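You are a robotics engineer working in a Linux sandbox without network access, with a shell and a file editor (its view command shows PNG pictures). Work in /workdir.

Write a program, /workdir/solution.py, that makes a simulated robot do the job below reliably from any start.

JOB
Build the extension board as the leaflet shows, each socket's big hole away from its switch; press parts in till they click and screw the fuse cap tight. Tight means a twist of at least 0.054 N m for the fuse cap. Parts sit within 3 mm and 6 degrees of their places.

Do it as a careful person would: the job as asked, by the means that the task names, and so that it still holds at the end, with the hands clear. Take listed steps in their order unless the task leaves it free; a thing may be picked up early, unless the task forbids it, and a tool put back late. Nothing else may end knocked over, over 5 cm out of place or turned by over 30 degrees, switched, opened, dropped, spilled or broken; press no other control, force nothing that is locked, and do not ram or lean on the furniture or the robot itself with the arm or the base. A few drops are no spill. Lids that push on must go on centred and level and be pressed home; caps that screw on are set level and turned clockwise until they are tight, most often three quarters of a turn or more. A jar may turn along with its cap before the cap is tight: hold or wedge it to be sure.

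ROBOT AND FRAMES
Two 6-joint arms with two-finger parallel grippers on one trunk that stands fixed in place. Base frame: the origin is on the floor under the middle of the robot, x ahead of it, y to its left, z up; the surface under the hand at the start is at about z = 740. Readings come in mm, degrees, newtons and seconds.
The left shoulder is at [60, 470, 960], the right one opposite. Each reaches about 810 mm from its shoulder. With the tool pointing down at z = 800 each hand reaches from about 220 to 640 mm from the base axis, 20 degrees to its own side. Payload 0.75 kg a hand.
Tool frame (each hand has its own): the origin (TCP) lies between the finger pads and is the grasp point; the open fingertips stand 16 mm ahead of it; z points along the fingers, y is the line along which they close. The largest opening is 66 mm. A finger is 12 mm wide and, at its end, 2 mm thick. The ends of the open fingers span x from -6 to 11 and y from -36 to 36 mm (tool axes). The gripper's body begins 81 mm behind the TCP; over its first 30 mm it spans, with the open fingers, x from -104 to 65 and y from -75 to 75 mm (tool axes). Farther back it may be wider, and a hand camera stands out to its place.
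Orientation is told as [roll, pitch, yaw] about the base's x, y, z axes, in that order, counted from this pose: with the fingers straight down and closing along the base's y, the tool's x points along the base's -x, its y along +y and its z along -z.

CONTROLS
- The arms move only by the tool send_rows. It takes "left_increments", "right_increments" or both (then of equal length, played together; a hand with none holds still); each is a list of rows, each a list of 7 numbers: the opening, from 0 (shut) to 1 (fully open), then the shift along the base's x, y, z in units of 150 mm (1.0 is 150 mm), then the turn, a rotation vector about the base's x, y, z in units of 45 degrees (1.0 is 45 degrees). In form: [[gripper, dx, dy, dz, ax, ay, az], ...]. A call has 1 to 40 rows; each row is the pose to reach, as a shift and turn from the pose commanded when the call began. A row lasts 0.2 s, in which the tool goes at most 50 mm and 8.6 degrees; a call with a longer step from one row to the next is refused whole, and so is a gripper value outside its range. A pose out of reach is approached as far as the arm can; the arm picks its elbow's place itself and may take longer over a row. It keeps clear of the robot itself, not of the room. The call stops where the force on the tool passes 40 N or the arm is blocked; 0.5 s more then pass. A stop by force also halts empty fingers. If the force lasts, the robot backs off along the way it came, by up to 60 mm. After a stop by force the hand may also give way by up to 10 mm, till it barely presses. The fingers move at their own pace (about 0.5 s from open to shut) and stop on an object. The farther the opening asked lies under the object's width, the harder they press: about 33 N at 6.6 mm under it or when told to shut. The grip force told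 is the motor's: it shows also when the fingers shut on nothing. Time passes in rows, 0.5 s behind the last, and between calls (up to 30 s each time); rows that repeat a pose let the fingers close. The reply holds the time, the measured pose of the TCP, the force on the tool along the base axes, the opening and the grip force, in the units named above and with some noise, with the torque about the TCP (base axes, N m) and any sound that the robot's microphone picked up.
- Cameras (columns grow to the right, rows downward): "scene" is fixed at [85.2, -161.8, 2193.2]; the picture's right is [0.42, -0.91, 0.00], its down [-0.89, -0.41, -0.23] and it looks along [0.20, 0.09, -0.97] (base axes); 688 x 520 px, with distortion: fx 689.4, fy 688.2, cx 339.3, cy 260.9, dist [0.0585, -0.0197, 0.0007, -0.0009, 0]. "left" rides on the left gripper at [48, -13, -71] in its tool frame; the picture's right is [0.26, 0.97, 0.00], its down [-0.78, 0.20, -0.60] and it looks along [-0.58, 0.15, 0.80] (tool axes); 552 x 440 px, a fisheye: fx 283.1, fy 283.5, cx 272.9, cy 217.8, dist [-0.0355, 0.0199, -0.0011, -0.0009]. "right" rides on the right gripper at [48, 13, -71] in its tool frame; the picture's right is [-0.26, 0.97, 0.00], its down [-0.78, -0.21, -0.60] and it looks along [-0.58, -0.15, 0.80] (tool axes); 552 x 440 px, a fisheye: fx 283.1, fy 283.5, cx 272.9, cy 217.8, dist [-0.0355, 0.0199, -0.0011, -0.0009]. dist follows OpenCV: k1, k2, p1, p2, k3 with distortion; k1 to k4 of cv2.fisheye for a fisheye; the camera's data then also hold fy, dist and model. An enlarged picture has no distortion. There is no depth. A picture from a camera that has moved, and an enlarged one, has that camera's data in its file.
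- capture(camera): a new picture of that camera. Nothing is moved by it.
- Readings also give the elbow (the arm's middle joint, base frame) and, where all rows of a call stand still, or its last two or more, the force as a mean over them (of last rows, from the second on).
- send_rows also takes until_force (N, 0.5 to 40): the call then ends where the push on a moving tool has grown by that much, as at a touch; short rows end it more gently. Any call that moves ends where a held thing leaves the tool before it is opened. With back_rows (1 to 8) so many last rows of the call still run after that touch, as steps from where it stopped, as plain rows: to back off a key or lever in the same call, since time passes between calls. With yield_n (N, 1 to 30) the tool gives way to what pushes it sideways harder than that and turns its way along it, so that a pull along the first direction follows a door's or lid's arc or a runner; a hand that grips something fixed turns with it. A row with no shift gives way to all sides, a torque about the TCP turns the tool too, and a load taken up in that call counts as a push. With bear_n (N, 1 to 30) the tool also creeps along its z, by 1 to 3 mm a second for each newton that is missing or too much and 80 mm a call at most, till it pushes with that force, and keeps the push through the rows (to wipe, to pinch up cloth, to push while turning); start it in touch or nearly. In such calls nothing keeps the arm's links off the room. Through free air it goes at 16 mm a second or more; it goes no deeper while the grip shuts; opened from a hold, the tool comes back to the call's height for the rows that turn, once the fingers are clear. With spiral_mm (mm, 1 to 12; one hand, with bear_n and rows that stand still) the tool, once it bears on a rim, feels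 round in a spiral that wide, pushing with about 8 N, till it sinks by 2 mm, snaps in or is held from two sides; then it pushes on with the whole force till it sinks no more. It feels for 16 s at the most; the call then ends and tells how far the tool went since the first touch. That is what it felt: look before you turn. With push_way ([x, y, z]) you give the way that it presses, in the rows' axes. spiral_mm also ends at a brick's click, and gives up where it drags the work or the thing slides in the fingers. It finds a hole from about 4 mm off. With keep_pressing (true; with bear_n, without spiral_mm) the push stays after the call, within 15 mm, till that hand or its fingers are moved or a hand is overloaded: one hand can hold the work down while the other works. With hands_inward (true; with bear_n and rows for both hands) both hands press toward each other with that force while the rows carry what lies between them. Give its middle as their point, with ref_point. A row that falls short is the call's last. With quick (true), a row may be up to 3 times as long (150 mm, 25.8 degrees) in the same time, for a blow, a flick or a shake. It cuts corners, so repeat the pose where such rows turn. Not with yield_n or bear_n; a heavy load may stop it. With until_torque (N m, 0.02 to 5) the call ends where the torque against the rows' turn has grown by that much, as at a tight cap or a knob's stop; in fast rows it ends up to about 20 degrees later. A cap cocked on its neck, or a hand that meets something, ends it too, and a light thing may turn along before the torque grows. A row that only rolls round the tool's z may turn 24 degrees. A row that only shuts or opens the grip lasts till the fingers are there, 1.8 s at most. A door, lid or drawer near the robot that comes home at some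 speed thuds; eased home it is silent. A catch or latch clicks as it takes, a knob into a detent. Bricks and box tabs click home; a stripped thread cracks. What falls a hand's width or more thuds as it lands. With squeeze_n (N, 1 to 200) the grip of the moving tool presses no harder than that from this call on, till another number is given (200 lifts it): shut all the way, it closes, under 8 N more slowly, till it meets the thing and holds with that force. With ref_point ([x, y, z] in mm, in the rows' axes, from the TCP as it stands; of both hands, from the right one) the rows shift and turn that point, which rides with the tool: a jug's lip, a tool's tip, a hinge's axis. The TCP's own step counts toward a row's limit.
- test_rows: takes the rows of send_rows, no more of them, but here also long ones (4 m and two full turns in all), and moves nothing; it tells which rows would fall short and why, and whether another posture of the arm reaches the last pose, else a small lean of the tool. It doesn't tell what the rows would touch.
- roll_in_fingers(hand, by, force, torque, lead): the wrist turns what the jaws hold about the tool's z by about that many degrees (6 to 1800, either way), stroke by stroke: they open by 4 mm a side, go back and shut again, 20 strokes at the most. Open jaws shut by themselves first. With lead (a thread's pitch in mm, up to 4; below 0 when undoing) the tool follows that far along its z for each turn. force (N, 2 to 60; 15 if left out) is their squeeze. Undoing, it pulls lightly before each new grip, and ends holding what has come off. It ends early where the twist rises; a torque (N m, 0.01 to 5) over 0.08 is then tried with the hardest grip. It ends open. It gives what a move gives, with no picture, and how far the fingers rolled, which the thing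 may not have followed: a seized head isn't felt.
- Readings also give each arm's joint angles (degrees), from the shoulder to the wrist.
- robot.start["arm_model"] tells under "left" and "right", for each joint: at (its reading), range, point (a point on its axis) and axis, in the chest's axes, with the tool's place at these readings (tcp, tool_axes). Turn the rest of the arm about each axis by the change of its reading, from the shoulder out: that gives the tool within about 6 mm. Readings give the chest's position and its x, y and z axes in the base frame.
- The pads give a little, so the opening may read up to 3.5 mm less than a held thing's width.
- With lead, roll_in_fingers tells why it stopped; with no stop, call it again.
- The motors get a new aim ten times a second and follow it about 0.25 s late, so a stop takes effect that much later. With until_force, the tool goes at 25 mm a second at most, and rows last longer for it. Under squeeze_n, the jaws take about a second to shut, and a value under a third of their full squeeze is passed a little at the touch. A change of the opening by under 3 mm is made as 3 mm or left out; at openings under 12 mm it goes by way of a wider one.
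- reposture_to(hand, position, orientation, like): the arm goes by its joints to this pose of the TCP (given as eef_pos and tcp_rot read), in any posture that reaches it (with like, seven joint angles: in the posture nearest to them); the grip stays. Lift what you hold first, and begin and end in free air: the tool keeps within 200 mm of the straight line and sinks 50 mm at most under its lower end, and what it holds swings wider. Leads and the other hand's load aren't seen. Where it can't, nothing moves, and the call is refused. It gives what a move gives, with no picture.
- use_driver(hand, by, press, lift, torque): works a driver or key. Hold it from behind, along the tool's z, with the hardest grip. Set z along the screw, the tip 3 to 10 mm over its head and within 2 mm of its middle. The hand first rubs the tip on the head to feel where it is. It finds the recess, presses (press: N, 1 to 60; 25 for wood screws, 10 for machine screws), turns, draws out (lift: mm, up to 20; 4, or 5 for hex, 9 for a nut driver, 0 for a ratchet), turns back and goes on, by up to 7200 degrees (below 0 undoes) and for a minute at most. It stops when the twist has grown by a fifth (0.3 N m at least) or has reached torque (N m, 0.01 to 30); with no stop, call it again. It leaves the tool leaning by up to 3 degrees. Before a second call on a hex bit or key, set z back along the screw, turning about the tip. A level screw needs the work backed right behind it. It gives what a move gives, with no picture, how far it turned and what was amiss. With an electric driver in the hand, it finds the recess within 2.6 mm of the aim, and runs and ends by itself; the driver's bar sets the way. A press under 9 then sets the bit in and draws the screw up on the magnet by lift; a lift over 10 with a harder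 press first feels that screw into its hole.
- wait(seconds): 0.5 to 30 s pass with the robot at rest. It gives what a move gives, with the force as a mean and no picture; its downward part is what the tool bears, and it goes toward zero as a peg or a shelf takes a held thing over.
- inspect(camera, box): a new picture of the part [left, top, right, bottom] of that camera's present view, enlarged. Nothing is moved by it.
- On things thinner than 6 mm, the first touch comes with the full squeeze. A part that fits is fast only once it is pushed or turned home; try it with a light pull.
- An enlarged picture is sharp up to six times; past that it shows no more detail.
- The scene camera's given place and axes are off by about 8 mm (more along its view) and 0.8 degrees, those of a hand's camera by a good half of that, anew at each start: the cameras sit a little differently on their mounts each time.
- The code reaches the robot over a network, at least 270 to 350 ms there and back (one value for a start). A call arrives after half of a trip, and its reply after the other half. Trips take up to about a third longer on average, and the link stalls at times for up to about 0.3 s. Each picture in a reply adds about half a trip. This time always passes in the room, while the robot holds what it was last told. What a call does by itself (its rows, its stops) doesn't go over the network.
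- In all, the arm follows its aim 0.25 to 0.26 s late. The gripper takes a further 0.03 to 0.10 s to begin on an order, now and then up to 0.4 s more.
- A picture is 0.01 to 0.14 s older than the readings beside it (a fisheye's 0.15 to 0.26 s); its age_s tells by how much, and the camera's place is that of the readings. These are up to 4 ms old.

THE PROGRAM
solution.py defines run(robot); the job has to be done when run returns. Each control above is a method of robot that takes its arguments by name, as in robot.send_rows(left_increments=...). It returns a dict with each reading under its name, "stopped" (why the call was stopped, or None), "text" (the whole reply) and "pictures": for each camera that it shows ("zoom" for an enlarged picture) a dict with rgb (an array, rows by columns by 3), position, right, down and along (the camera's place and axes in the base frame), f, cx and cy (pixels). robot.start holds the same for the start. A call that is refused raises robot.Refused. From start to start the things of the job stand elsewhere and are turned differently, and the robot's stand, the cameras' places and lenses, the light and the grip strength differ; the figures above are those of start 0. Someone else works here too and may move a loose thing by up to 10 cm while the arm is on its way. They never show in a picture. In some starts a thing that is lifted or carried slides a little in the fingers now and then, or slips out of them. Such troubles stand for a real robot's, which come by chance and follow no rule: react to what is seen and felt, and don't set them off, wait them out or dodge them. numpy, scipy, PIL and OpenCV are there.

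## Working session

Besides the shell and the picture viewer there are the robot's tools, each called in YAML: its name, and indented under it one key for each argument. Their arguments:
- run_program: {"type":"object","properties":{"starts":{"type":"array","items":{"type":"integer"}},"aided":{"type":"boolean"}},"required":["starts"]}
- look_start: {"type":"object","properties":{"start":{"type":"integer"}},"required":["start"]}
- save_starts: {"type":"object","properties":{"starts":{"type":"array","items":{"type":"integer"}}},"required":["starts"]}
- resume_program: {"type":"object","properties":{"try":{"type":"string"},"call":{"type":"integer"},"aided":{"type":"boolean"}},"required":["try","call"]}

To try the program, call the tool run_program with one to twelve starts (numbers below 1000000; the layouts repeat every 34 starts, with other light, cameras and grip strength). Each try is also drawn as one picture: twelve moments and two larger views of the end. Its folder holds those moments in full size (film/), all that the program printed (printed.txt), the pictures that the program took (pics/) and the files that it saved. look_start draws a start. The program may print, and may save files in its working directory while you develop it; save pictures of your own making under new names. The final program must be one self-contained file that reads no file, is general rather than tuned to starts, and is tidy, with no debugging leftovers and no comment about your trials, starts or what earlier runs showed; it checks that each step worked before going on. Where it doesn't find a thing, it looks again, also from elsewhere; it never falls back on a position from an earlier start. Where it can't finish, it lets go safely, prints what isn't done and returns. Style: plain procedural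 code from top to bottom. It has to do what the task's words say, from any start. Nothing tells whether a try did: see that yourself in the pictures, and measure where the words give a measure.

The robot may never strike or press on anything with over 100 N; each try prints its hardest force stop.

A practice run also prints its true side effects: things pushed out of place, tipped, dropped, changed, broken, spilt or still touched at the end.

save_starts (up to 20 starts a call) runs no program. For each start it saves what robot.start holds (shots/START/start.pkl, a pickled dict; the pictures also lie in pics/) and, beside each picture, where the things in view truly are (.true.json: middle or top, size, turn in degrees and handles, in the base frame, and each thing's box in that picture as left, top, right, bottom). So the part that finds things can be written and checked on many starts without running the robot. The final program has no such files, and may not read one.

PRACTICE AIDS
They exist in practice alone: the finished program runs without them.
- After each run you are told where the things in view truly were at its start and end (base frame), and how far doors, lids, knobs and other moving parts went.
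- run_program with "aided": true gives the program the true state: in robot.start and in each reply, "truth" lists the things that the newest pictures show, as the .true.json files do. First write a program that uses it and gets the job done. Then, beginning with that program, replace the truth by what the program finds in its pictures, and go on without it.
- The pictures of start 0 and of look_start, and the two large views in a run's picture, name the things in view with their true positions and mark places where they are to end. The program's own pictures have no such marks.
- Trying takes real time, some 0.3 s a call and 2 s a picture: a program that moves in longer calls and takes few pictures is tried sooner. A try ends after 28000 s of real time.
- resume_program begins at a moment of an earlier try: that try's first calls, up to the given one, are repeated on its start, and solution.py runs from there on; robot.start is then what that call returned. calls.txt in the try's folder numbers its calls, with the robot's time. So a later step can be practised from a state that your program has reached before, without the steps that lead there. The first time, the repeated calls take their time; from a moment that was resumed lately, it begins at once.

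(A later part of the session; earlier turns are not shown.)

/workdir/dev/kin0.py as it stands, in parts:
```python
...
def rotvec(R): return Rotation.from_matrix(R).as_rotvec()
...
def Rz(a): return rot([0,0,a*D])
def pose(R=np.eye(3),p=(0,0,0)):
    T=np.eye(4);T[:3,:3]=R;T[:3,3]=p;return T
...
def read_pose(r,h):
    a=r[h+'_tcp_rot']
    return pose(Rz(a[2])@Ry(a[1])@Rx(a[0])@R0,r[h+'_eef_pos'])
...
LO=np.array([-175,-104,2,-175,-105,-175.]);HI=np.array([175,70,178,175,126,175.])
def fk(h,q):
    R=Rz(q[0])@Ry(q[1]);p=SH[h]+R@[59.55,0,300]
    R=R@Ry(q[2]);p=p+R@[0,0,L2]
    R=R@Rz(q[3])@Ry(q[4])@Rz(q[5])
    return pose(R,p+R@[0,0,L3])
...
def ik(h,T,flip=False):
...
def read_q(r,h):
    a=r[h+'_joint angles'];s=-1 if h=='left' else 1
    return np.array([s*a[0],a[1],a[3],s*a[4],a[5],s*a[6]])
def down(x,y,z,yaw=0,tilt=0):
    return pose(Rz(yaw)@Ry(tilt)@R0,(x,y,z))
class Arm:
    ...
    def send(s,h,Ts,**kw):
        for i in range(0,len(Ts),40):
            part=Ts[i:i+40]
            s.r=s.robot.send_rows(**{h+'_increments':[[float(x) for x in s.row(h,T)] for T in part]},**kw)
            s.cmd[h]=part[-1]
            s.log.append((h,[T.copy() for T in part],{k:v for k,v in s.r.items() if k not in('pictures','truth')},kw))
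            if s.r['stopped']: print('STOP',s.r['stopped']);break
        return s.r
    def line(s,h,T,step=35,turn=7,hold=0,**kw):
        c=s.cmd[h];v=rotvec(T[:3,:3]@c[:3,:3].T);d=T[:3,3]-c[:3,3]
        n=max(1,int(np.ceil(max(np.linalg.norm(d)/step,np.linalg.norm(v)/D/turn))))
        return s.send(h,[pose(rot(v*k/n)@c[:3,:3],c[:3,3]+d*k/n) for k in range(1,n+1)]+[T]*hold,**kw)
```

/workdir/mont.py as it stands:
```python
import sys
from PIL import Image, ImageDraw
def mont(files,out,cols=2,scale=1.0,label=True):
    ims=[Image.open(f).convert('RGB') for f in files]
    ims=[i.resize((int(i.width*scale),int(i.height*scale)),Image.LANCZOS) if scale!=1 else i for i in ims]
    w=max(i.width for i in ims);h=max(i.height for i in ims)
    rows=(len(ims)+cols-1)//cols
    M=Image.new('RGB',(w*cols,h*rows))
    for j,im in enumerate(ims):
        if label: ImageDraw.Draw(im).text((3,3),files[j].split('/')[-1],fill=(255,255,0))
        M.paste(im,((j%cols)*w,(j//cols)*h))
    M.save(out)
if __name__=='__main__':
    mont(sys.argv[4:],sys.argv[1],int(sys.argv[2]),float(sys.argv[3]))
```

run_program:
  starts: [0,1]

```text
start 0: the program ran to its end; ended at 179 s after 146 calls; force stops 0; side effects: none; picture: runs/004_start0/film.png
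truly, at the start (base frame, mm): board shell middle [438.0, 24.0, 757.0], turned -91.0 degrees; earth rail middle [377.0, 322.0, 748.0], turned -67.0 degrees; neutral rail middle [305.0, 364.0, 748.0], turned 87.0 degrees; live rail middle [247.0, 272.0, 748.0], turned 89.0 degrees; surge guard middle [242.0, -253.0, 748.0], turned 26.0 degrees; grid frame middle [564.0, 444.0, 746.0], turned -69.0 degrees; socket module middle [594.0, 174.0, 754.0], turned 115.0 degrees; switch module middle [458.0, -195.0, 751.0], turned 3.0 degrees; socket module middle [311.0, 103.0, 754.0], turned -75.0 degrees; switch module middle [285.0, -402.0, 751.0], turned 12.0 degrees; socket module middle [333.0, 35.0, 754.0], turned 176.0 degrees; switch module middle [342.0, -306.0, 751.0], turned 134.0 degrees; socket module middle [325.0, -158.0, 754.0], turned 103.0 degrees; switch module middle [387.0, -382.0, 751.0], turned -23.0 degrees; charging module middle [303.0, -91.0, 751.0], turned -168.0 degrees; pilot lamp middle [556.0, 267.0, 747.0], turned 33.0 degrees
truly, at the end (base frame, mm): board shell middle [438.0, 24.0, 757.0], turned -91.0 degrees; earth rail middle [377.0, 322.0, 748.0], turned -67.0 degrees; neutral rail middle [305.0, 364.0, 748.0], turned 87.0 degrees; live rail middle [247.0, 272.0, 748.0], turned 89.0 degrees; surge guard middle [242.0, -253.0, 748.0], turned 26.0 degrees; grid frame middle [564.0, 444.0, 746.0], turned -69.0 degrees; socket module middle [594.0, 174.0, 754.0], turned 115.0 degrees; switch module middle [458.0, -195.0, 751.0], turned 3.0 degrees; socket module middle [311.0, 103.0, 754.0], turned -75.0 degrees; switch module middle [285.0, -402.0, 751.0], turned 12.0 degrees; socket module middle [333.0, 35.0, 754.0], turned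 176.0 degrees; switch module middle [342.0, -306.0, 751.0], turned 134.0 degrees; socket module middle [325.0, -158.0, 754.0], turned 103.0 degrees; switch module middle [387.0, -382.0, 751.0], turned -23.0 degrees; charging module middle [303.0, -91.0, 751.0], turned -168.0 degrees; pilot lamp middle [556.0, 267.0, 747.0], turned 33.0 degrees
91.95672559738159 146

start 1: the program ran to its end; ended at 187 s after 146 calls; force stops 0; side effects: none; picture: runs/004_start1/film.png
truly, at the start (base frame, mm): board shell middle [385.0, 230.0, 757.0], turned -90.0 degrees; earth rail middle [551.0, 478.0, 748.0], turned -101.0 degrees; neutral rail middle [327.0, 499.0, 748.0], turned -90.0 degrees; live rail middle [262.0, 538.0, 748.0], turned 89.0 degrees; cartridge fuse middle [491.0, 177.0, 760.0], turned -86.0 degrees; surge guard middle [273.0, 113.0, 748.0], turned -87.0 degrees; grid frame middle [445.0, 535.0, 746.0], turned -90.0 degrees; socket module middle [240.0, 386.0, 754.0], turned 95.0 degrees; switch module middle [234.0, 60.0, 751.0], turned 85.0 degrees; socket module middle [269.0, 275.0, 754.0], turned 29.0 degrees; switch module middle [488.0, 84.0, 751.0], turned 138.0 degrees; socket module middle [274.0, 171.0, 754.0], turned -104.0 degrees; switch module middle [334.0, -262.0, 751.0], turned 88.0 degrees; socket module middle [314.0, 7.0, 754.0], turned -5.0 degrees; switch module middle [355.0, -198.0, 751.0], turned -18.0 degrees; charging module middle [250.0, -77.0, 751.0], turned -134.0 degrees
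truly, at the end (base frame, mm): board shell middle [385.0, 230.0, 757.0], turned -90.0 degrees; earth rail middle [551.0, 478.0, 748.0], turned -101.0 degrees; neutral rail middle [327.0, 499.0, 748.0], turned -90.0 degrees; live rail middle [262.0, 538.0, 748.0], turned 89.0 degrees; cartridge fuse middle [491.0, 177.0, 760.0], turned -86.0 degrees; surge guard middle [273.0, 113.0, 748.0], turned -87.0 degrees; grid frame middle [445.0, 535.0, 746.0], turned -90.0 degrees; socket module middle [240.0, 386.0, 754.0], turned 95.0 degrees; switch module middle [234.0, 60.0, 751.0], turned 85.0 degrees; socket module middle [269.0, 275.0, 754.0], turned 29.0 degrees; switch module middle [488.0, 84.0, 751.0], turned 138.0 degrees; socket module middle [274.0, 171.0, 754.0], turned -104.0 degrees; switch module middle [334.0, -262.0, 751.0], turned 88.0 degrees; socket module middle [314.0, 7.0, 754.0], turned -5.0 degrees; switch module middle [355.0, -198.0, 751.0], turned -18.0 degrees; charging module middle [250.0, -77.0, 751.0], turned -134.0 degrees
96.16342043876648 146
```

```bash
cd /workdir; ls runs runs/*start1
```

```text
runs:
003_start0
004_start0
004_start1

runs/004_start1:
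calls.txt
film
film.png
log.pkl
pics
printed.txt
solution.py
```

```bash
cd /workdir; ls -la --time-style=full-iso runs/004_start*/log.pkl; cat > dev/an1.py <<'EOF'
import sys;sys.path.insert(0,'dev')
from kin0 import *
import pickle
np.set_printoptions(precision=2,suppress=True,linewidth=200)
L=pickle.load(open(sys.argv[1],'rb'))
prev=None
for i,(h,Ts,r,kw) in enumerate(L):
    if h!='right' : continue
    qc=ik(h,Ts[-1]);Tm=read_pose(r,h);qm=ik(h,Tm)
    if prev is None: prev=qm; print(qm,read_q(r,h))
    print(i,'e',Tm[:3,3]-Ts[-1][:3,3],'dq',qm-prev,'err',qm-qc,'F',np.array(r[h+'_wrist_force']))
    prev=qm
EOF
python3 dev/an1.py runs/004_start0/log.pkl
```

```text
-rw-r--r-- 1 agent agent 305322 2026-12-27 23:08:20.067903152 +0000 runs/004_start0/log.pkl
-rw-r--r-- 1 agent agent 305933 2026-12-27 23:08:24.720179783 +0000 runs/004_start1/log.pkl
[44.66 22.99 88.31  0.65 68.64 14.52] [44.7 23.  88.3  0.6 68.6 14.5]
0 e [-0.2 -1.   4.1] dq [0. 0. 0. 0. 0. 0.] err [-0.34 -0.48 -0.07  0.65  0.49 -0.48] F [-0.1  0.2  2.1]
1 e [-0.8 -0.7  3.8] dq [-0.04  0.04  0.    0.08 -0.16 -0.37] err [-0.29 -0.57  0.14  0.73  0.25 -0.76] F [-0.3  0.2  1.8]
2 e [-1.9 -1.   2.2] dq [-0.04  0.18  0.03  0.05 -0.02 -0.06] err [-0.24 -0.51  0.38  0.78  0.15 -0.73] F [-2.7 -1.3  1.3]
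3 e [-2.3 -1.8  1.2] dq [-0.14  0.11  0.03  0.03 -0.04 -0.15] err [-0.29 -0.53  0.62  0.81  0.03 -0.79] F [-2.7 -1.4  0.9]
4 e [-3.  -2.1  1. ] dq [-0.05  0.01  0.02  0.   -0.03 -0.05] err [-0.25 -0.64  0.84  0.81 -0.08 -0.75] F [-2.8 -2.3  0.1]
5 e [-3.8 -2.  -0.6] dq [-0.07  0.36 -0.25 -0.08  0.02 -0.04] err [-0.14 -0.54  1.01  0.73 -0.23 -0.61] F [-5.3 -4.9 -1.4]
6 e [-4.6 -2.3 -0.5] dq [-0.14  0.17 -0.3   0.02  0.23 -0.15] err [-0.11 -0.63  1.14  0.75 -0.16 -0.59] F [-5.5 -3.6 -0.6]
7 e [-3.7 -2.9 -0.4] dq [-0.31  0.29 -0.5  -0.    0.21 -0.4 ] err [-0.25 -0.6   1.06  0.75 -0.12 -0.82] F [-4.6 -3.9 -0.6]
8 e [-4.2 -3.1 -0.5] dq [-0.32  0.44 -0.69 -0.    0.26 -0.22] err [-0.22 -0.68  1.23  0.75 -0.2  -0.69] F [-3.7 -5.1 -0.4]
9 e [-2.  -3.1 -0.4] dq [-0.02  0.02 -0.05 -0.    0.03 -0.02] err [-0.41 -0.4   0.75  0.75  0.01 -0.88] F [-2.6 -3.2 -0.4]
10 e [ 0.  -3.1 -0.5] dq [ 0.    0.01  0.01  0.   -0.02 -0.  ] err [-0.58 -0.13  0.33  0.75  0.16 -1.05] F [ 0.5 -0.2  0.5]
11 e [ 0.2 -3.1 -1.5] dq [ 0.15 -0.1   0.37  0.03 -0.18  0.13] err [-0.61  0.02  0.28  0.78  0.15 -1.09] F [3.  2.7 1.1]
12 e [ 0.4 -2.7 -3.1] dq [ 0.17  0.05  0.24  0.05 -0.1   0.15] err [-0.62  0.33  0.1   0.83  0.21 -1.12] F [4.  3.3 0.3]
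13 e [ 0.3 -2.9 -4.4] dq [ 0.19 -0.07  0.38 -0.05 -0.1   0.2 ] err [-0.61  0.52  0.06  0.78  0.27 -1.09] F [4.8 4.7 0.2]
14 e [ 0.  -3.5 -6.9] dq [ 0.17 -0.05  0.6  -0.05 -0.34  0.28] err [-0.62  0.73  0.24  0.73  0.1  -0.99] F [ 4.3  4.4 -0.1]
15 e [-0.5 -2.9 -7.1] dq [ 0.26 -0.17  0.32  0.03 -0.06  0.25] err [-0.53  0.81  0.15  0.76  0.2  -0.92] F [ 5.6  6.4 -1.7]
16 e [-0.7 -3.8 -7. ] dq [ 0.03 -0.02  0.01  0.    0.01  0.03] err [-0.59  0.67  0.37  0.76  0.13 -0.98] F [ 3.6  2.7 -0.6]
17 e [-1.5 -4.2 -6.8] dq [ 0.12 -0.04  0.03  0.    0.01  0.12] err [-0.56  0.5   0.6   0.77  0.06 -0.94] F [ 2.3  1.7 -2.2]
18 e [-1.9 -4.7 -6.6] dq [ 0.09 -0.06  0.06 -0.02 -0.1   0.1 ] err [-0.56  0.31  0.87  0.74 -0.11 -0.93] F [ 0.   0.9 -1.1]
19 e [-2.3 -5.2 -6.4] dq [ 0.04 -0.02 -0.01  0.1   0.   -0.  ] err [-0.61  0.16  1.06  0.85 -0.19 -1.02] F [ 0.5 -1.4 -2.8]
20 e [-2.5 -5.5 -5.2] dq [ 0.18  0.04 -0.31 -0.03  0.18  0.19] err [-0.6  -0.05  1.17  0.82 -0.18 -1.  ] F [-1.  -2.9 -1.2]
21 e [-1.8 -4.9 -2.5] dq [ 0.17 -0.04 -0.5  -0.01  0.12  0.18] err [-0.6  -0.35  1.09  0.82 -0.22 -1.  ] F [-3.9 -4.4 -0.7]
22 e [-2.3 -4.7 -1.1] dq [ 0.25  0.06 -0.38 -0.03  0.23  0.16] err [-0.53 -0.55  1.14  0.79 -0.16 -1.01] F [-4.5 -4.2 -0.7]
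23 e [-2.3 -3.9 -0.1] dq [ 0.39  0.47 -0.97  0.08  0.38  0.37] err [-0.48 -0.61  1.02  0.86 -0.12 -0.99] F [-4.4 -4.4 -0.6]
24 e [-2.2 -1.7 -0.1] dq [ 0.01  0.04 -0.06 -0.    0.02  0.01] err [-0.3  -0.31  0.53  0.86  0.07 -0.81] F [-0.7  0.9  1.3]
25 e [-2.3  0.1 -0.3] dq [-0.01 -0.02  0.08  0.   -0.06 -0.01] err [-0.14 -0.07  0.18  0.87  0.19 -0.64] F [3.4 3.6 1.4]
26 e [-1.8 -0.4 -1.6] dq [-0.23 -0.09  0.41 -0.08 -0.2  -0.21] err [-0.2   0.1   0.17  0.79  0.15 -0.68] F [3.2 3.1 0.8]
27 e [-2.6 -0.4 -4.4] dq [-0.1   0.04  0.51 -0.02 -0.23 -0.09] err [-0.12  0.4   0.26  0.77  0.08 -0.6 ] F [4.6 5.2 0.3]
28 e [-2.9 -0.5 -6. ] dq [-0.19 -0.01  0.34  0.08 -0.05 -0.22] err [-0.13  0.65  0.18  0.85  0.2  -0.65] F [ 4.   4.8 -0.7]
29 e [-2.4 -0.6 -7.1] dq [-0.2  -0.04  0.3  -0.08 -0.13 -0.17] err [-0.16  0.86  0.07  0.77  0.23 -0.64] F [ 5.4  5.6 -0.9]
30 e [-2.6 -0.9 -7.1] dq [-0.19 -0.31  0.51 -0.   -0.2  -0.19] err [-0.16  0.8   0.17  0.77  0.19 -0.65] F [ 4.   6.2 -0.8]
31 e [-2.7 -1.  -8.1] dq [-0.   -0.03  0.04  0.   -0.02 -0.  ] err [-0.16  0.84  0.3   0.77  0.01 -0.65] F [ 5.   5.2 -0.2]
32 e [-2.5 -1.1 -8.5] dq [-0.07 -0.05 -0.05  0.1   0.07 -0.11] err [-0.23  0.87  0.35  0.87 -0.08 -0.76] F [ 4.7  5.1 -1. ]
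33 e [-2.6 -1.3 -8.5] dq [-0.01 -0.11 -0.02  0.    0.13  0.09] err [-0.24  0.83  0.42  0.87 -0.11 -0.67] F [ 3.7  4.  -1.5]
34 e [-3.1 -1.8 -9.3] dq [ 0.03 -0.06  0.06 -0.08  0.12 -0.04] err [-0.21  0.83  0.57  0.79 -0.15 -0.7 ] F [ 1.3  3.  -2.1]
35 e [ -3.4  -1.8 -10.4] dq [ 0.03 -0.1  -0.02 -0.    0.12  0.03] err [-0.19  0.87  0.74  0.79 -0.35 -0.68] F [ 2.5  3.1 -2.3]
36 e [ -3.9  -2.8 -11.6] dq [-0.04 -0.05 -0.08 -0.03  0.44 -0.02] err [-0.22  0.95  0.85  0.77 -0.23 -0.7 ] F [ 2.1  1.5 -2.5]
37 e [ -4.7  -3.8 -11.2] dq [-0.02 -0.4   0.16 -0.    0.24 -0.01] err [-0.24  0.69  1.2   0.77 -0.32 -0.71] F [-0.5  0.1 -3.1]
38 e [ -4.4  -3.7 -12.1] dq [-0.03 -0.11 -0.46  0.02  0.66 -0.03] err [-0.27  0.84  1.14  0.79 -0.31 -0.74] F [ 0.8  0.3 -3.3]
39 e [-4.3 -3.5 -9.7] dq [ 0.01  0.01 -0.1  -0.    0.09  0.01] err [-0.26  0.72  0.84  0.79  0.11 -0.73] F [ 1.4  1.  -2.5]
40 e [-3.4 -2.8 -7.5] dq [-0.03 -0.01 -0.03  0.02 -0.27 -0.04] err [-0.29  0.58  0.62  0.81  0.16 -0.77] F [ 2.2  2.7 -1. ]
41 e [-2.9 -2.1 -5.2] dq [ 0.01 -0.07  0.04  0.02 -0.29 -0.  ] err [-0.28  0.37  0.47  0.84  0.19 -0.77] F [ 1.6  2.3 -0.8]
42 e [-2.1 -1.3 -3.1] dq [-0.01 -0.   -0.02  0.02 -0.29 -0.02] err [-0.29  0.24  0.26  0.86  0.23 -0.79] F [4.2 3.3 0.1]
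43 e [-1.6 -0.9 -1.4] dq [ 0.02 -0.05  0.14 -0.08 -0.38  0.05] err [-0.26  0.05  0.21  0.78  0.17 -0.74] F [3.2 3.2 0.8]
44 e [-1.2 -0.7 -0.5] dq [-0.05  0.08  0.1   0.08 -0.3  -0.08] err [-0.31 -0.01  0.13  0.86  0.2  -0.82] F [3.8 3.  1. ]
45 e [-1.2 -0.6  1.1] dq [ 0.03 -0.08  0.21 -0.05 -0.33  0.05] err [-0.28 -0.23  0.16  0.81  0.19 -0.78] F [1.9 2.3 1.7]
46 e [-1.6 -0.8  0.3] dq [ 0.01  0.04  0.1   0.03 -0.04  0.1 ] err [-0.27 -0.19  0.26  0.84  0.15 -0.68] F [1.7 1.4 0.8]
47 e [-1.15 -1.53 -6.53] dq [-1.91 -2.02  3.17  0.09 -1.78 -6.87] err [-0.39  0.78  0.11  0.85  0.15 -0.61] F [ 5.6  5.  -0.2]
48 e [-1.44 -2.   -4.83] dq [-2.25 -5.18 10.17 13.81 -4.59  1.67] err [-0.18  0.52  0.26  0.21  0.15 -0.49] F [ 4.1  4.1 -0.8]
49 e [-2.93 -3.47  0.13] dq [ 10.05  11.31 -16.81 -25.7   20.01  24.16] err [-0.38 -0.99  1.48  0.84 -0.79 -0.81] F [-4.6 -4.9 -0.7]
50 e [-3.59 -3.24 -0.63] dq [-14.34   1.27  -6.12  19.15  -4.26 -28.03] err [-0.21 -0.52  1.08  0.37  0.02 -0.28] F [-4.2 -3.3 -0.1]
51 e [-1.75 -0.57 -3.2 ] dq [  7.08 -12.76  21.35  -0.64 -17.47  10.57] err [-0.39  0.59 -0.19  1.16  0.72 -0.86] F [ 3.5  4.1 -1.2]
52 e [-3.83 -3.64 -0.01] dq [  3.24  12.27 -20.89 -13.35  17.07   3.63] err [-0.4  -0.98  1.58  1.02 -0.58 -0.55] F [-4.3 -5.6 -0.8]
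53 e [-0.6  -0.83 -7.18] dq [ -7.04  -2.56   0.88   1.4    0.11 -14.92] err [-0.25  0.93 -0.09  0.53  0.22 -0.2 ] F [ 7.8  4.7 -0.3]
54 e [-0.48 -2.14 -8.01] dq [ 4.71 -0.67  0.22 17.22 -4.02  4.2 ] err [-0.21  0.98 -0.01  0.14  0.47 -0.15] F [ 4.5  3.7 -0.9]
55 e [-0.65 -0.87 -4.43] dq [-4.24 -6.67 16.28  7.08 -7.18 -9.76] err [-0.18  0.66 -0.03  0.31  0.28 -0.22] F [ 6.3  4.2 -0.5]
56 e [-2.78 -2.98  0.53] dq [  1.85   9.84 -12.95 -24.64  11.1   10.89] err [-0.54 -0.65  0.95  1.13 -0.15 -0.86] F [-5.  -4.8 -0.5]
57 e [-1.92 -1.47 -6.33] dq [  8.84  -6.54  10.33  -4.04 -15.91   0.94] err [-0.5   0.81 -0.15  1.54  0.48 -1.2 ] F [ 4.6  5.4 -0.1]
58 e [ 0.41 -0.16 -4.97] dq [ -7.07  -6.15   6.64  27.15   3.49 -10.22] err [-0.1   0.69  0.04  0.15 -0.24 -0.25] F [ 4.1  4.5 -1.9]
59 e [-0.69 -1.65 -4.  ] dq [  1.12  -5.1    4.94 -13.2   -8.81  -2.71] err [-0.6   0.58 -0.02  1.24  0.46 -0.92] F [ 5.   4.  -0.6]
60 e [-4.   -4.07  0.92] dq [ -4.12  17.63 -18.94   5.94  21.54   7.49] err [-0.21 -1.02  1.62  0.35 -0.46 -0.61] F [-4.9 -4.5  0.3]
61 e [-2.24 -3.16 -0.28] dq [  0.46   2.95 -16.78 -14.8   12.19   1.77] err [-0.54 -0.44  0.8   1.01  0.07 -0.32] F [-4.5 -3.9 -1. ]
62 e [ 0.96 -2.29 -6.43] dq [ 2.84 -2.62  8.62 11.37 -4.99  8.9 ] err [-0.4   1.11 -0.37  0.22  0.61 -0.37] F [ 6.1  5.7 -0.2]
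63 e [-1.75 -1.08 -5.59] dq [  7.51 -10.98  16.49 -10.23 -20.28  16.89] err [-0.34  0.46  0.39  1.03 -0.18 -1.05] F [ 4.4  4.1 -0.5]
64 e [-1.79 -0.21 -4.12] dq [ -1.62  -4.46   8.19  -4.61  -4.89 -16.82] err [-0.3   0.49  0.04  1.14  0.1  -0.97] F [4.7 4.6 0.3]
65 e [-3.28 -2.13 -0.14] dq [ -1.54  20.57 -30.66  -1.2   30.17   7.72] err [-0.1  -0.77  1.33  0.53 -0.57 -0.48] F [-4.8 -5.5 -1.8]
66 e [-1.28 -1.51 -8.8 ] dq [ -3.34  -9.53  12.28   9.18 -25.71 -20.43] err [-0.15  0.93  0.16  0.34  0.15 -0.17] F [ 5.2  6.1 -0.7]
67 e [-2.2  -1.25 -5.71] dq [-0.69 -3.72 13.73  9.97 -1.12  5.11] err [-0.09  0.72  0.16  0.41  0.2  -0.45] F [ 5.5  4.2 -1.1]
68 e [-2.41 -3.51  0.33] dq [  2.94   0.67  -6.59 -15.72  13.98  14.83] err [-0.53 -0.83  1.18  0.92 -0.5  -0.77] F [-4.  -4.2 -0.8]
69 e [-3.86 -4.57 -1.5 ] dq [ -5.1   14.82 -27.97  14.22   9.42 -11.95] err [-0.11 -1.13  2.3   0.06 -0.89 -0.05] F [-6.4 -6.1 -2. ]
70 e [-2.11 -2.54  0.14] dq [  4.85   4.98  -4.37 -14.38  13.6    2.75] err [-0.42 -0.78  1.33  0.96 -0.54 -0.5 ] F [-6.2 -7.1 -0.6]
71 e [-1.63 -1.19 -5.6 ] dq [ -3.79 -23.81  35.73   4.85 -35.33  13.93] err [-0.16  0.54  0.3   0.45 -0.01 -0.78] F [4.1 5.  0. ]
72 e [0.8 2.1 2. ] dq [-12.75 -30.8   20.65   0.39  12.78   2.15] err [ 0.18  0.03 -0.42  0.16  0.06 -0.06] F [4.2 2.8 0.4]
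```

```bash
cd /workdir; cat >> dev/kin0.py <<'EOF'
    def joint(s,h,T,hold=2,flip=False):
        q0=ik(h,s.cmd[h]);q1=ik(h,T,flip)
        assert q1 is not None and (q1>LO).all() and (q1<HI).all(),q1
        n=1
        while True:
            Ts=[fk(h,q0+(q1-q0)*k/n) for k in range(n+1)]
            if all(np.linalg.norm(a[:3,3]-b[:3,3])<45 and np.linalg.norm(rotvec(a[:3,:3]@b[:3,:3].T))<8*D for a,b in zip(Ts,Ts[1:])): break
            n+=1
        return s.send(h,Ts[1:]+[T]*hold)
def scene_px(robot,P):
    import cv2
    c=robot.start['pictures']['scene']
    R=np.array([c['right'],c['down'],c['along']]);X=(np.array(P,float)-c['position'])@R.T
    K=np.array([[c['f'],0,c['cx']],[0,c['fy'],c['cy']],[0,0,1]])
    return cv2.projectPoints(X.reshape(-1,3),np.zeros(3),np.zeros(3),K,np.array(c['dist'],float))[0].reshape(-1,2)
def scene_zoom(robot,P,w):
    u,v=scene_px(robot,P)[0]
    u=np.clip(u,w/2,688-w/2);v=np.clip(v,w*.375,520-w*.375)
    return robot.inspect(camera='scene',box=[int(u-w/2),int(v-w*.375),int(u+w/2),int(v+w*.375)])
EOF
cat > dev/e2.py <<'EOF'
import pickle,time
def run(robot):
    A=Arm(robot)
    A.joint('left',down(250,560,1050,60))
    h='right'
    # tool horizontal, pointing to +y, its y axis up
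    T=pose(np.array([[1,0,0],[0,0,1],[0,-1,0.]]),(330,60,1050))
    T=pose(Rz(-25)@T[:3,:3],T[:3,3])
    q=ik(h,T);print(q)
    T=fk(h,[62,0,100,0,-10.5,90]);print(T)
    A.joint(h,fk(h,[62,0,90,0,30,60]))
    A.send(h,[fk(h,[62,0,90+k,0,30-k*2.9,60+3*k]) for k in range(1,11)]+[fk(h,[62,0,100,0,1,90])]*3)
    T=read_pose(A.r,h)
    r=scene_zoom(robot,T[:3,3]-T[:3,2]*90,260)
    A.g[h]=0;A.line(h,A.cmd[h],hold=3)
    r=scene_zoom(robot,T[:3,3]-T[:3,2]*60,140)
    A.send(h,[fk(h,[62,0,100,0,1,90-k*7.5]) for k in range(1,13)]+[fk(h,[62,0,100,0,1,0])]*3)
    r=scene_zoom(robot,T[:3,3]-T[:3,2]*60,140)
    robot.capture(camera=h)
    A.g[h]=1;A.line(h,A.cmd[h],hold=3)
    r=scene_zoom(robot,T[:3,3]-T[:3,2]*90,260)
    r=scene_zoom(robot,T[:3,3]-T[:3,2]*40,140)
    robot.capture(camera=h)
    A.joint(h,down(387,-382,800,0))
    robot.capture(camera=h)
    robot.inspect(camera=h,box=[150,60,430,280])
    robot.inspect(camera=h,box=[230,120,340,210])
    A.joint(h,down(400,-40,850,40))
    robot.capture(camera=h)
    r=robot.inspect(camera=h,box=[60,0,500,300])
    print({k:v for k,v in r['pictures']['zoom'].items() if k!='rgb'},r['text'])
    A.joint(h,down(200,-560,1050,-60))
    for P in [(438,90,750),(438,-40,750),(564,500,745),(564,390,745),(620,-250,745),(520,-280,745),(340,340,750),(320,60,750),(300,-170,750),(350,-350,750),(570,220,750),(590,-20,750)]:
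        r=scene_zoom(robot,P,112)
        print(P,[t['name'] for t in r.get('truth',[])])
    pickle.dump(A.log,open('log.pkl','wb'))
EOF
cat dev/kin0.py dev/e2.py > solution.py
```

```text
(no output)
```

run_program:
  starts: [0]
  aided: true

```text
start 0: the program ran to its end; ended at 35 s after 33 calls; force stops 0; side effects: none; picture: runs/005_start0/film.png
truly, at the start (base frame, mm): board shell middle [438.0, 24.0, 757.0], turned -91.0 degrees; earth rail middle [377.0, 322.0, 748.0], turned -67.0 degrees; neutral rail middle [305.0, 364.0, 748.0], turned 87.0 degrees; live rail middle [247.0, 272.0, 748.0], turned 89.0 degrees; surge guard middle [242.0, -253.0, 748.0], turned 26.0 degrees; grid frame middle [564.0, 444.0, 746.0], turned -69.0 degrees; socket module middle [594.0, 174.0, 754.0], turned 115.0 degrees; switch module middle [458.0, -195.0, 751.0], turned 3.0 degrees; socket module middle [311.0, 103.0, 754.0], turned -75.0 degrees; switch module middle [285.0, -402.0, 751.0], turned 12.0 degrees; socket module middle [333.0, 35.0, 754.0], turned 176.0 degrees; switch module middle [342.0, -306.0, 751.0], turned 134.0 degrees; socket module middle [325.0, -158.0, 754.0], turned 103.0 degrees; switch module middle [387.0, -382.0, 751.0], turned -23.0 degrees; charging module middle [303.0, -91.0, 751.0], turned -168.0 degrees; pilot lamp middle [556.0, 267.0, 747.0], turned 33.0 degrees
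truly, at the end (base frame, mm): board shell middle [438.0, 24.0, 757.0], turned -91.0 degrees; earth rail middle [377.0, 322.0, 748.0], turned -67.0 degrees; neutral rail middle [305.0, 364.0, 748.0], turned 87.0 degrees; live rail middle [247.0, 272.0, 748.0], turned 89.0 degrees; cartridge fuse middle [596.0, -76.0, 760.0], turned -77.0 degrees; surge guard middle [242.0, -253.0, 748.0], turned 26.0 degrees; grid frame middle [564.0, 444.0, 746.0], turned -69.0 degrees; socket module middle [594.0, 174.0, 754.0], turned 115.0 degrees; switch module middle [458.0, -195.0, 751.0], turned 3.0 degrees; socket module middle [311.0, 103.0, 754.0], turned -75.0 degrees; switch module middle [285.0, -402.0, 751.0], turned 12.0 degrees; socket module middle [333.0, 35.0, 754.0], turned 176.0 degrees; switch module middle [342.0, -306.0, 751.0], turned 134.0 degrees; socket module middle [325.0, -158.0, 754.0], turned 103.0 degrees; charging module middle [303.0, -91.0, 751.0], turned -168.0 degrees; pilot lamp middle [556.0, 267.0, 747.0], turned 33.0 degrees
', 'charging module', 'pilot lamp']
(564, 390, 745) ['board shell', 'earth rail', 'neutral rail', 'live rail', 'surge guard', 'grid frame', 'socket module', 'switch module', 'socket module', 'switch module', 'socket module', 'switch module', 'socket module', 'switch module', 'charging module', 'pilot lamp']
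(620, -250, 745) ['board shell', 'earth rail', 'neutral rail', 'live rail', 'surge guard', 'grid frame', 'socket module', 'switch module', 'socket module', 'switch module', 'socket module', 'switch module', 'socket module', 'switch module', 'charging module', 'pilot lamp']
(520, -280, 745) ['board shell', 'earth rail', 'neutral rail', 'live rail', 'surge guard', 'grid frame', 'socket module', 'switch module', 'socket module', 'switch module', 'socket module', 'switch module', 'socket module', 'switch module', 'charging module', 'pilot lamp']
(340, 340, 750) ['board shell', 'earth rail', 'neutral rail', 'live rail', 'surge guard', 'grid frame', 'socket module', 'switch module', 'socket module', 'switch module', 'socket module', 'switch module', 'socket module', 'switch module', 'charging module', 'pilot lamp']
(320, 60, 750) ['board shell', 'earth rail', 'neutral rail', 'live rail', 'surge guard', 'grid frame', 'socket module', 'switch module', 'socket module', 'switch module', 'socket module', 'switch module', 'socket module', 'switch module', 'charging module', 'pilot lamp']
(300, -170, 750) ['board shell', 'earth rail', 'neutral rail', 'live rail', 'surge guard', 'grid frame', 'socket module', 'switch module', 'socket module', 'switch module', 'socket module', 'switch module', 'socket module', 'switch module', 'charging module', 'pilot lamp']
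(350, -350, 750) ['board shell', 'earth rail', 'neutral rail', 'live rail', 'surge guard', 'grid frame', 'socket module', 'switch module', 'socket module', 'switch module', 'socket module', 'switch module', 'socket module', 'switch module', 'charging module', 'pilot lamp']
(570, 220, 750) ['board shell', 'earth rail', 'neutral rail', 'live rail', 'surge guard', 'grid frame', 'socket module', 'switch module', 'socket module', 'switch module', 'socket module', 'switch module', 'socket module', 'switch module', 'charging module', 'pilot lamp']
(590, -20, 750) ['board shell', 'earth rail', 'neutral rail', 'live rail', 'cartridge fuse', 'surge guard', 'grid frame', 'socket module', 'switch module', 'socket module', 'switch module', 'socket module', 'switch module', 'socket module', 'switch module', 'charging module']
```

```bash
cd /workdir; head -c 1500 runs/005_start0/printed.txt; ls runs/005_start0/pics | grep png | tr '\n' ' '; P=runs/005_start0/pics; python3 mont.py v/a.png 3 1 $P/001_*.png $P/002_*.png $P/003_*.png $P/004_*.png $P/005_*.png $P/006_*.png;  python3 mont.py v/b.png 3 1 $P/007_*.png $P/008_*.png $P/009_*.png $P/010_*.png $P/011_*.png $P/012_*.png
```

```text
[ 61.99526695  18.54470396 107.25432775 174.87223239  35.90810869
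  94.15709406]
[[-8.82947593e-01 -4.09686026e-03  4.69453687e-01  3.20455649e+02]
 [ 4.69471563e-01 -7.70507351e-03  8.82913973e-01  1.98458314e+01]
 [-2.22036150e-16  9.99961923e-01  8.72653550e-03  1.20964911e+03]
 [ 0.00000000e+00  0.00000000e+00  0.00000000e+00  1.00000000e+00]]
{'position': array([ 436. ,   44.8, 1036.4]), 'right': array([-0.829 ,  0.4765,  0.2927]), 'down': array([ 0.2746, -0.1093,  0.9554]), 'along': array([ 0.4873,  0.8723, -0.0402]), 'f': 157.7, 'cx': 213.6, 'cy': 338.0, 'age_s': 0.191} 0.56 times; it has an f, cx and cy of its own
(438, 90, 750) ['board shell', 'earth rail', 'neutral rail', 'live rail', 'surge guard', 'grid frame', 'socket module', 'switch module', 'socket module', 'switch module', 'socket module', 'switch module', 'socket module', 'switch module', 'charging module', 'pilot lamp']
(438, -40, 750) ['board shell', 'earth rail', 'neutral rail', 'live rail', 'surge guard', 'grid frame', 'socket module', 'switch module', 'socket module', 'switch module', 'socket module', 'switch module', 'socket module', 'switch module', 'charging module', 'pilot lamp']
(564, 500, 745) ['board shell', 'earth rail', 'neutral rail', 'live rail', 'surge guard', 'grid frame', 'socket module', 'switch module', 'socket module', 'switch module', 'socket module', 'switch module', 'socket module', 'switch module', 'charging module', 'pilot lamp']
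(564, 390, 745) ['board shell', 'earth rail', 'neutr000_left.png 000_right.png 000_scene.png 005_zoom.png 008_zoom.png 010_zoom.png 011_right.png 014_zoom.png 015_zoom.png 016_right.png 018_right.png 019_zoom.png 020_zoom.png 023_right.png 024_zoom.png 026_zoom.png 027_zoom.png 028_zoom.png 029_zoom.png 030_zoom.png 032_zoom.png 033_zoom.png 034_zoom.png 035_zoom.png 036_zoom.png 037_zoom.png 038_zoom.png Traceback (most recent call last):
  File "/workdir/mont.py", line 14, in <module>
    mont(sys.argv[4:],sys.argv[1],int(sys.argv[2]),float(sys.argv[3]))
    ~~~~^^^^^^^^^^^^^^^^^^^^^^^^^^^^^^^^^^^^^^^^^^^^^^^^^^^^^^^^^^^^^^
  File "/workdir/mont.py", line 4, in mont
    ims=[Image.open(f).convert('RGB') for f in files]
         ~~~~~~~~~~^^^
    fp = builtins.open(filename, "rb")
FileNotFoundError: [Errno 2] No such file or directory: 'runs/005_start0/pics/001_*.png'
Traceback (most recent call last):
  File "/workdir/mont.py", line 14, in <module>
    mont(sys.argv[4:],sys.argv[1],int(sys.argv[2]),float(sys.argv[3]))
    ~~~~^^^^^^^^^^^^^^^^^^^^^^^^^^^^^^^^^^^^^^^^^^^^^^^^^^^^^^^^^^^^^^
  File "/workdir/mont.py", line 4, in mont
    ims=[Image.open(f).convert('RGB') for f in files]
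         ~~~~~~~~~~^^^
FileNotFoundError: [Errno 2] No such file or directory: 'runs/005_start0/pics/007_*.png'
```

View /workdir/v/a.png

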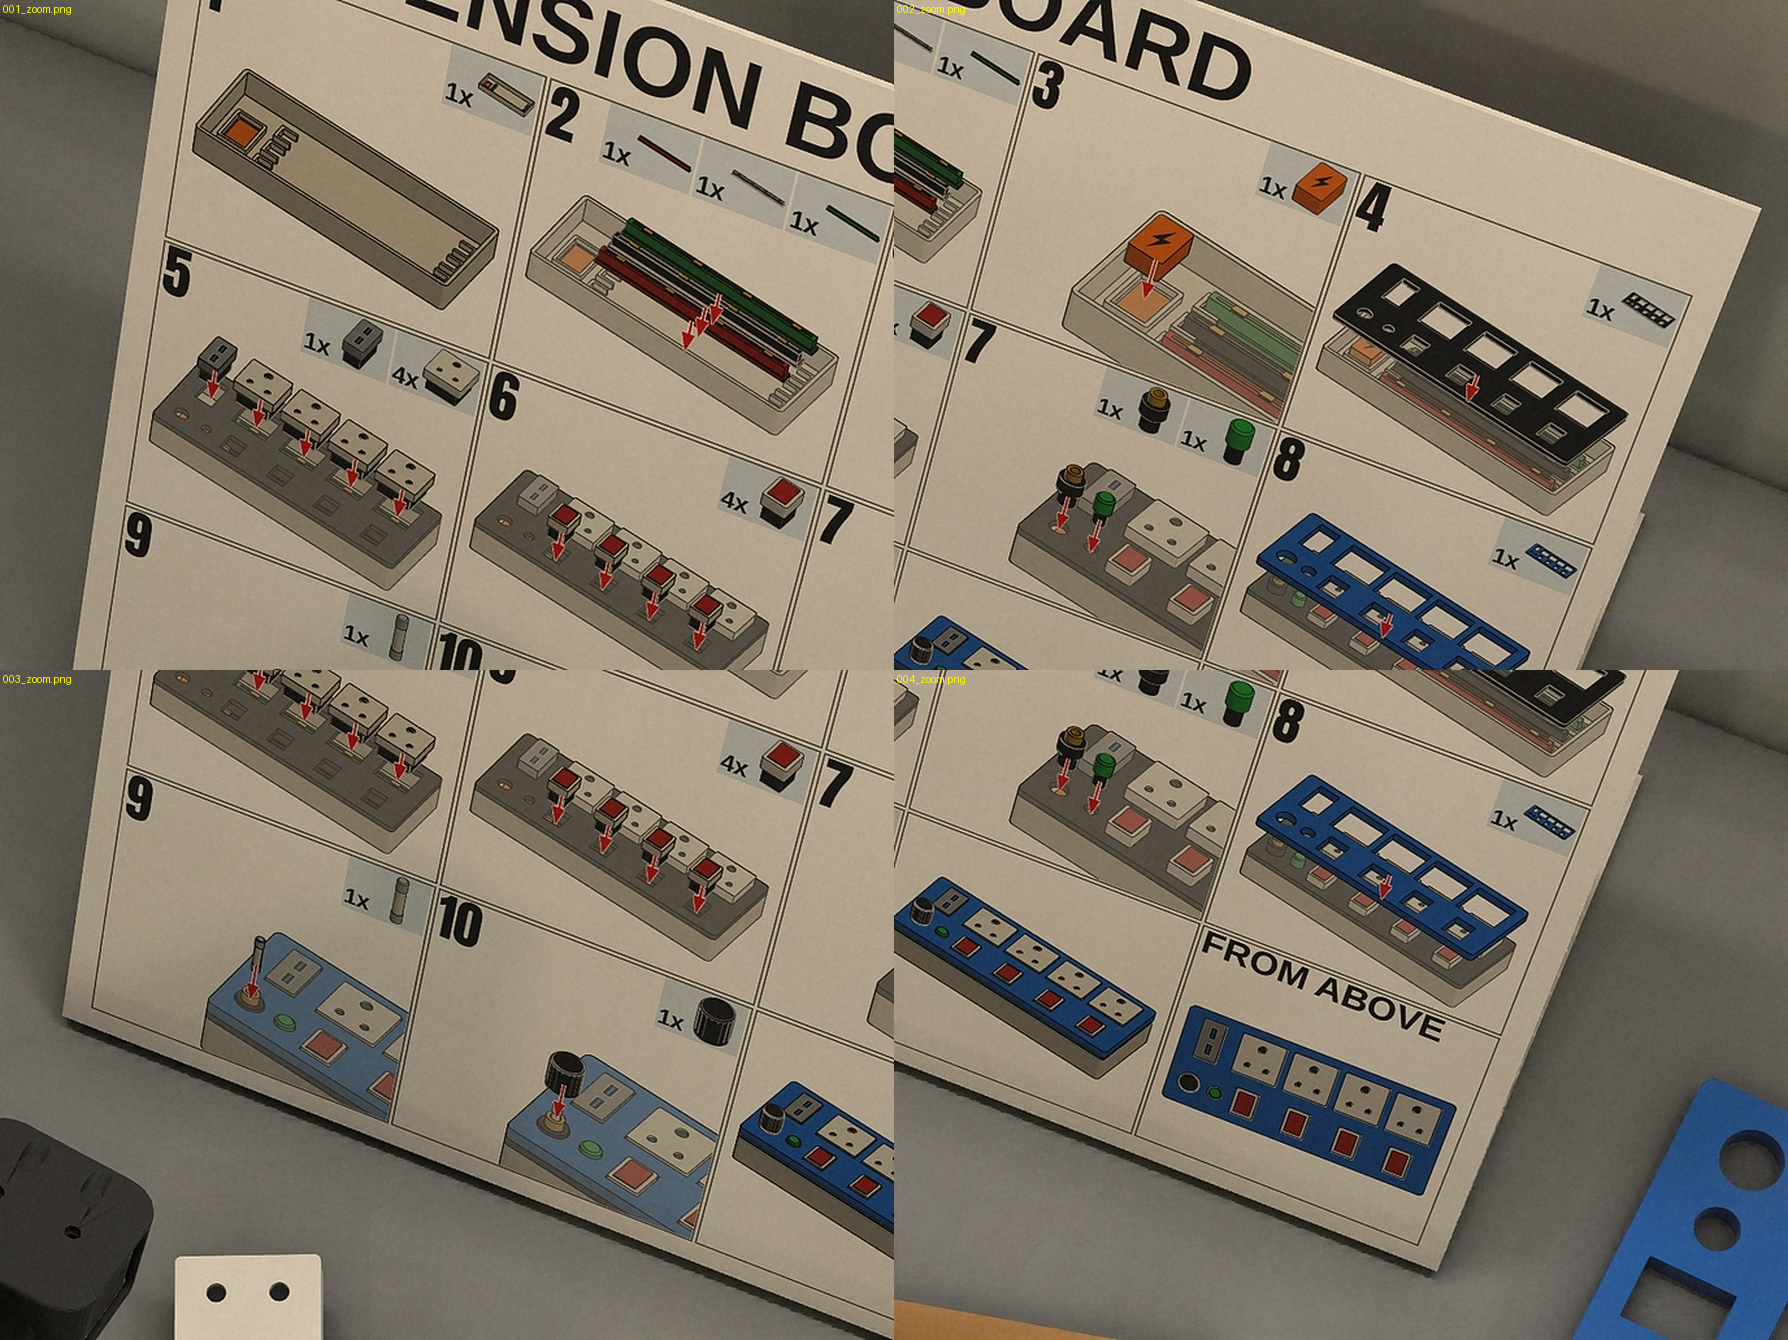

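View /workdir/v/b.png

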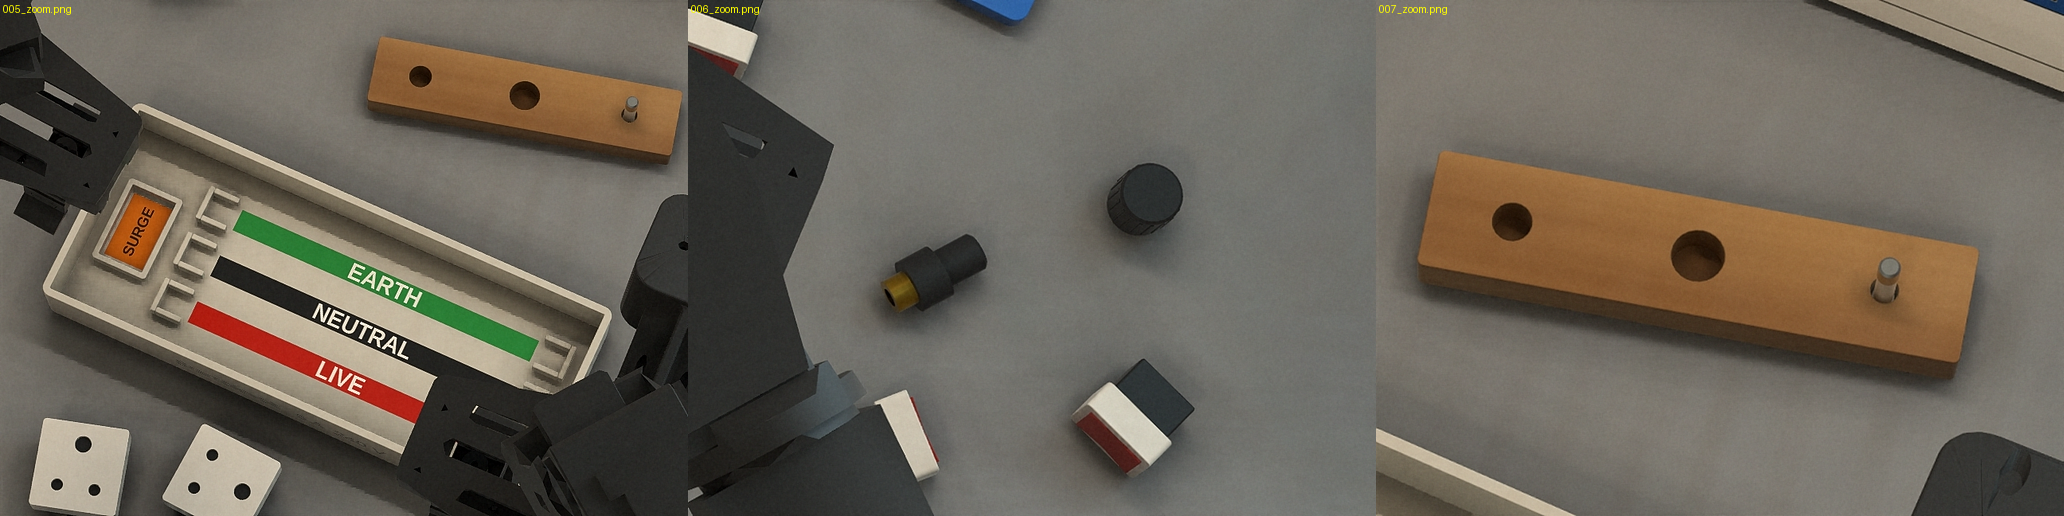

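```bash
cd /workdir; P=runs/005_start0/pics; python3 mont.py v/a.png 3 1 $P/005_*.png $P/008_*.png $P/010_*.png $P/011_*.png $P/014_*.png $P/015_*.png; python3 -c "
import sys;sys.path.insert(0,'dev')
from kin0 import *
import pickle
np.set_printoptions(precision=1,suppress=True,linewidth=200)
for h,Ts,r,kw in pickle.load(open('runs/005_start0/log.pkl','rb')):
    print(h,Ts[-1][:3,3],ik(h,Ts[-1]),r[h+'_eef_pos'],read_q(r,h),[l for l in r['text'].split('\n') if not any(l.startswith(k) for k in ('left_','right_','chest','time'))])
"
```

```text
left [ 250.  560. 1050.] [ 25.3 -28.3 118.8   0.   89.5 -34.7] [255.3, 554.9, 1056.4] [ 23.6 -28.3 117.6  -0.2  89.9 -32.7] ["left joints allow a turn about the tool's z of: [210.0, -140.0]"]
right [ 310.     0.2 1160.1] [62.  0. 90.  0. 30. 60.] [312.7, 3.7, 1151.1] [61.9  1.1 89.9 -0.1 29.9 60.3] ["right joints allow a turn about the tool's z of: [110.0, -230.0]"]
right [ 318.7   16.6 1169.8] [ 62.   0. 100.   0.   1.  90.] [320.5, 20.5, 1162.9] [ 62.2   1.   99.5 -15.7   1.3 105.9] ["right joints allow a turn about the tool's z of: [80.0, -360.0]"]
right [ 318.7   16.6 1169.8] [ 62.   0. 100.   0.   1.  90.] [320.4, 20.2, 1162.4] [ 62.1   1.   99.7 -17.3   1.1 107.4] ["right joints allow a turn about the tool's z of: [80.0, -360.0]"]
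right [ 318.7   16.6 1169.8] [ 62.   0. 100.   0.   1.  -0.] [321.4, 19.5, 1163.6] [ 61.7   0.9 100.2 -66.8  -0.7  66.4] ["right joints allow a turn about the tool's z of: [260.0, -160.0]"]
right [ 318.7   16.6 1169.8] [ 62.   0. 100.   0.   1.  -0.] [321.2, 19.3, 1163.2] [ 61.7   0.9 100.2 -66.6  -0.7  66.4] ["right joints allow a turn about the tool's z of: [80.0, -340.0]"]
right [ 387. -382.  800.] [ 15.1  17.1 122.7   0.   40.1  15.1] [416.9, -87.4, 1020.8] [  46.1    4.9  108.  -169.6  -13.2  174.9] ['right hand out of reach, approached as far as the arm can: row 5 (row 5: joint 6 at its end (1 is at the shoulder); short by 9.0 mm and 2.0 degrees)', "right joints allow a turn about the tool's z of: [0.0, -350.0]"]
right [400. -40. 850.] [51.7 46.2 58.3  0.  75.5 11.7] [476.6, 120.2, 1031.4] [  49.7   57.5   16.8 -157.6  -57.4  159.2] ['right hand out of reach, approached as far as the arm can: row 6 (row 6: the arm is stretched; short by 22.0 mm and 2.0 degrees)', "right joints allow a turn about the tool's z of: [10.0, -330.0]"]
right [ 200. -560. 1050.] [-32.7 -37.  124.3   0.   92.8  27.3] [551.5, -129.1, 1167.3] [  32.6   17.2   61.7 -171.5  -48.7  175.3] ['right hand out of reach, approached as far as the arm can: row 8 (row 8: joint 6 at its end (1 is at the shoulder); short by 23.0 mm and 4.0 degrees)', "right joints allow a turn about the tool's z of: [0.0, -350.0]"]
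```

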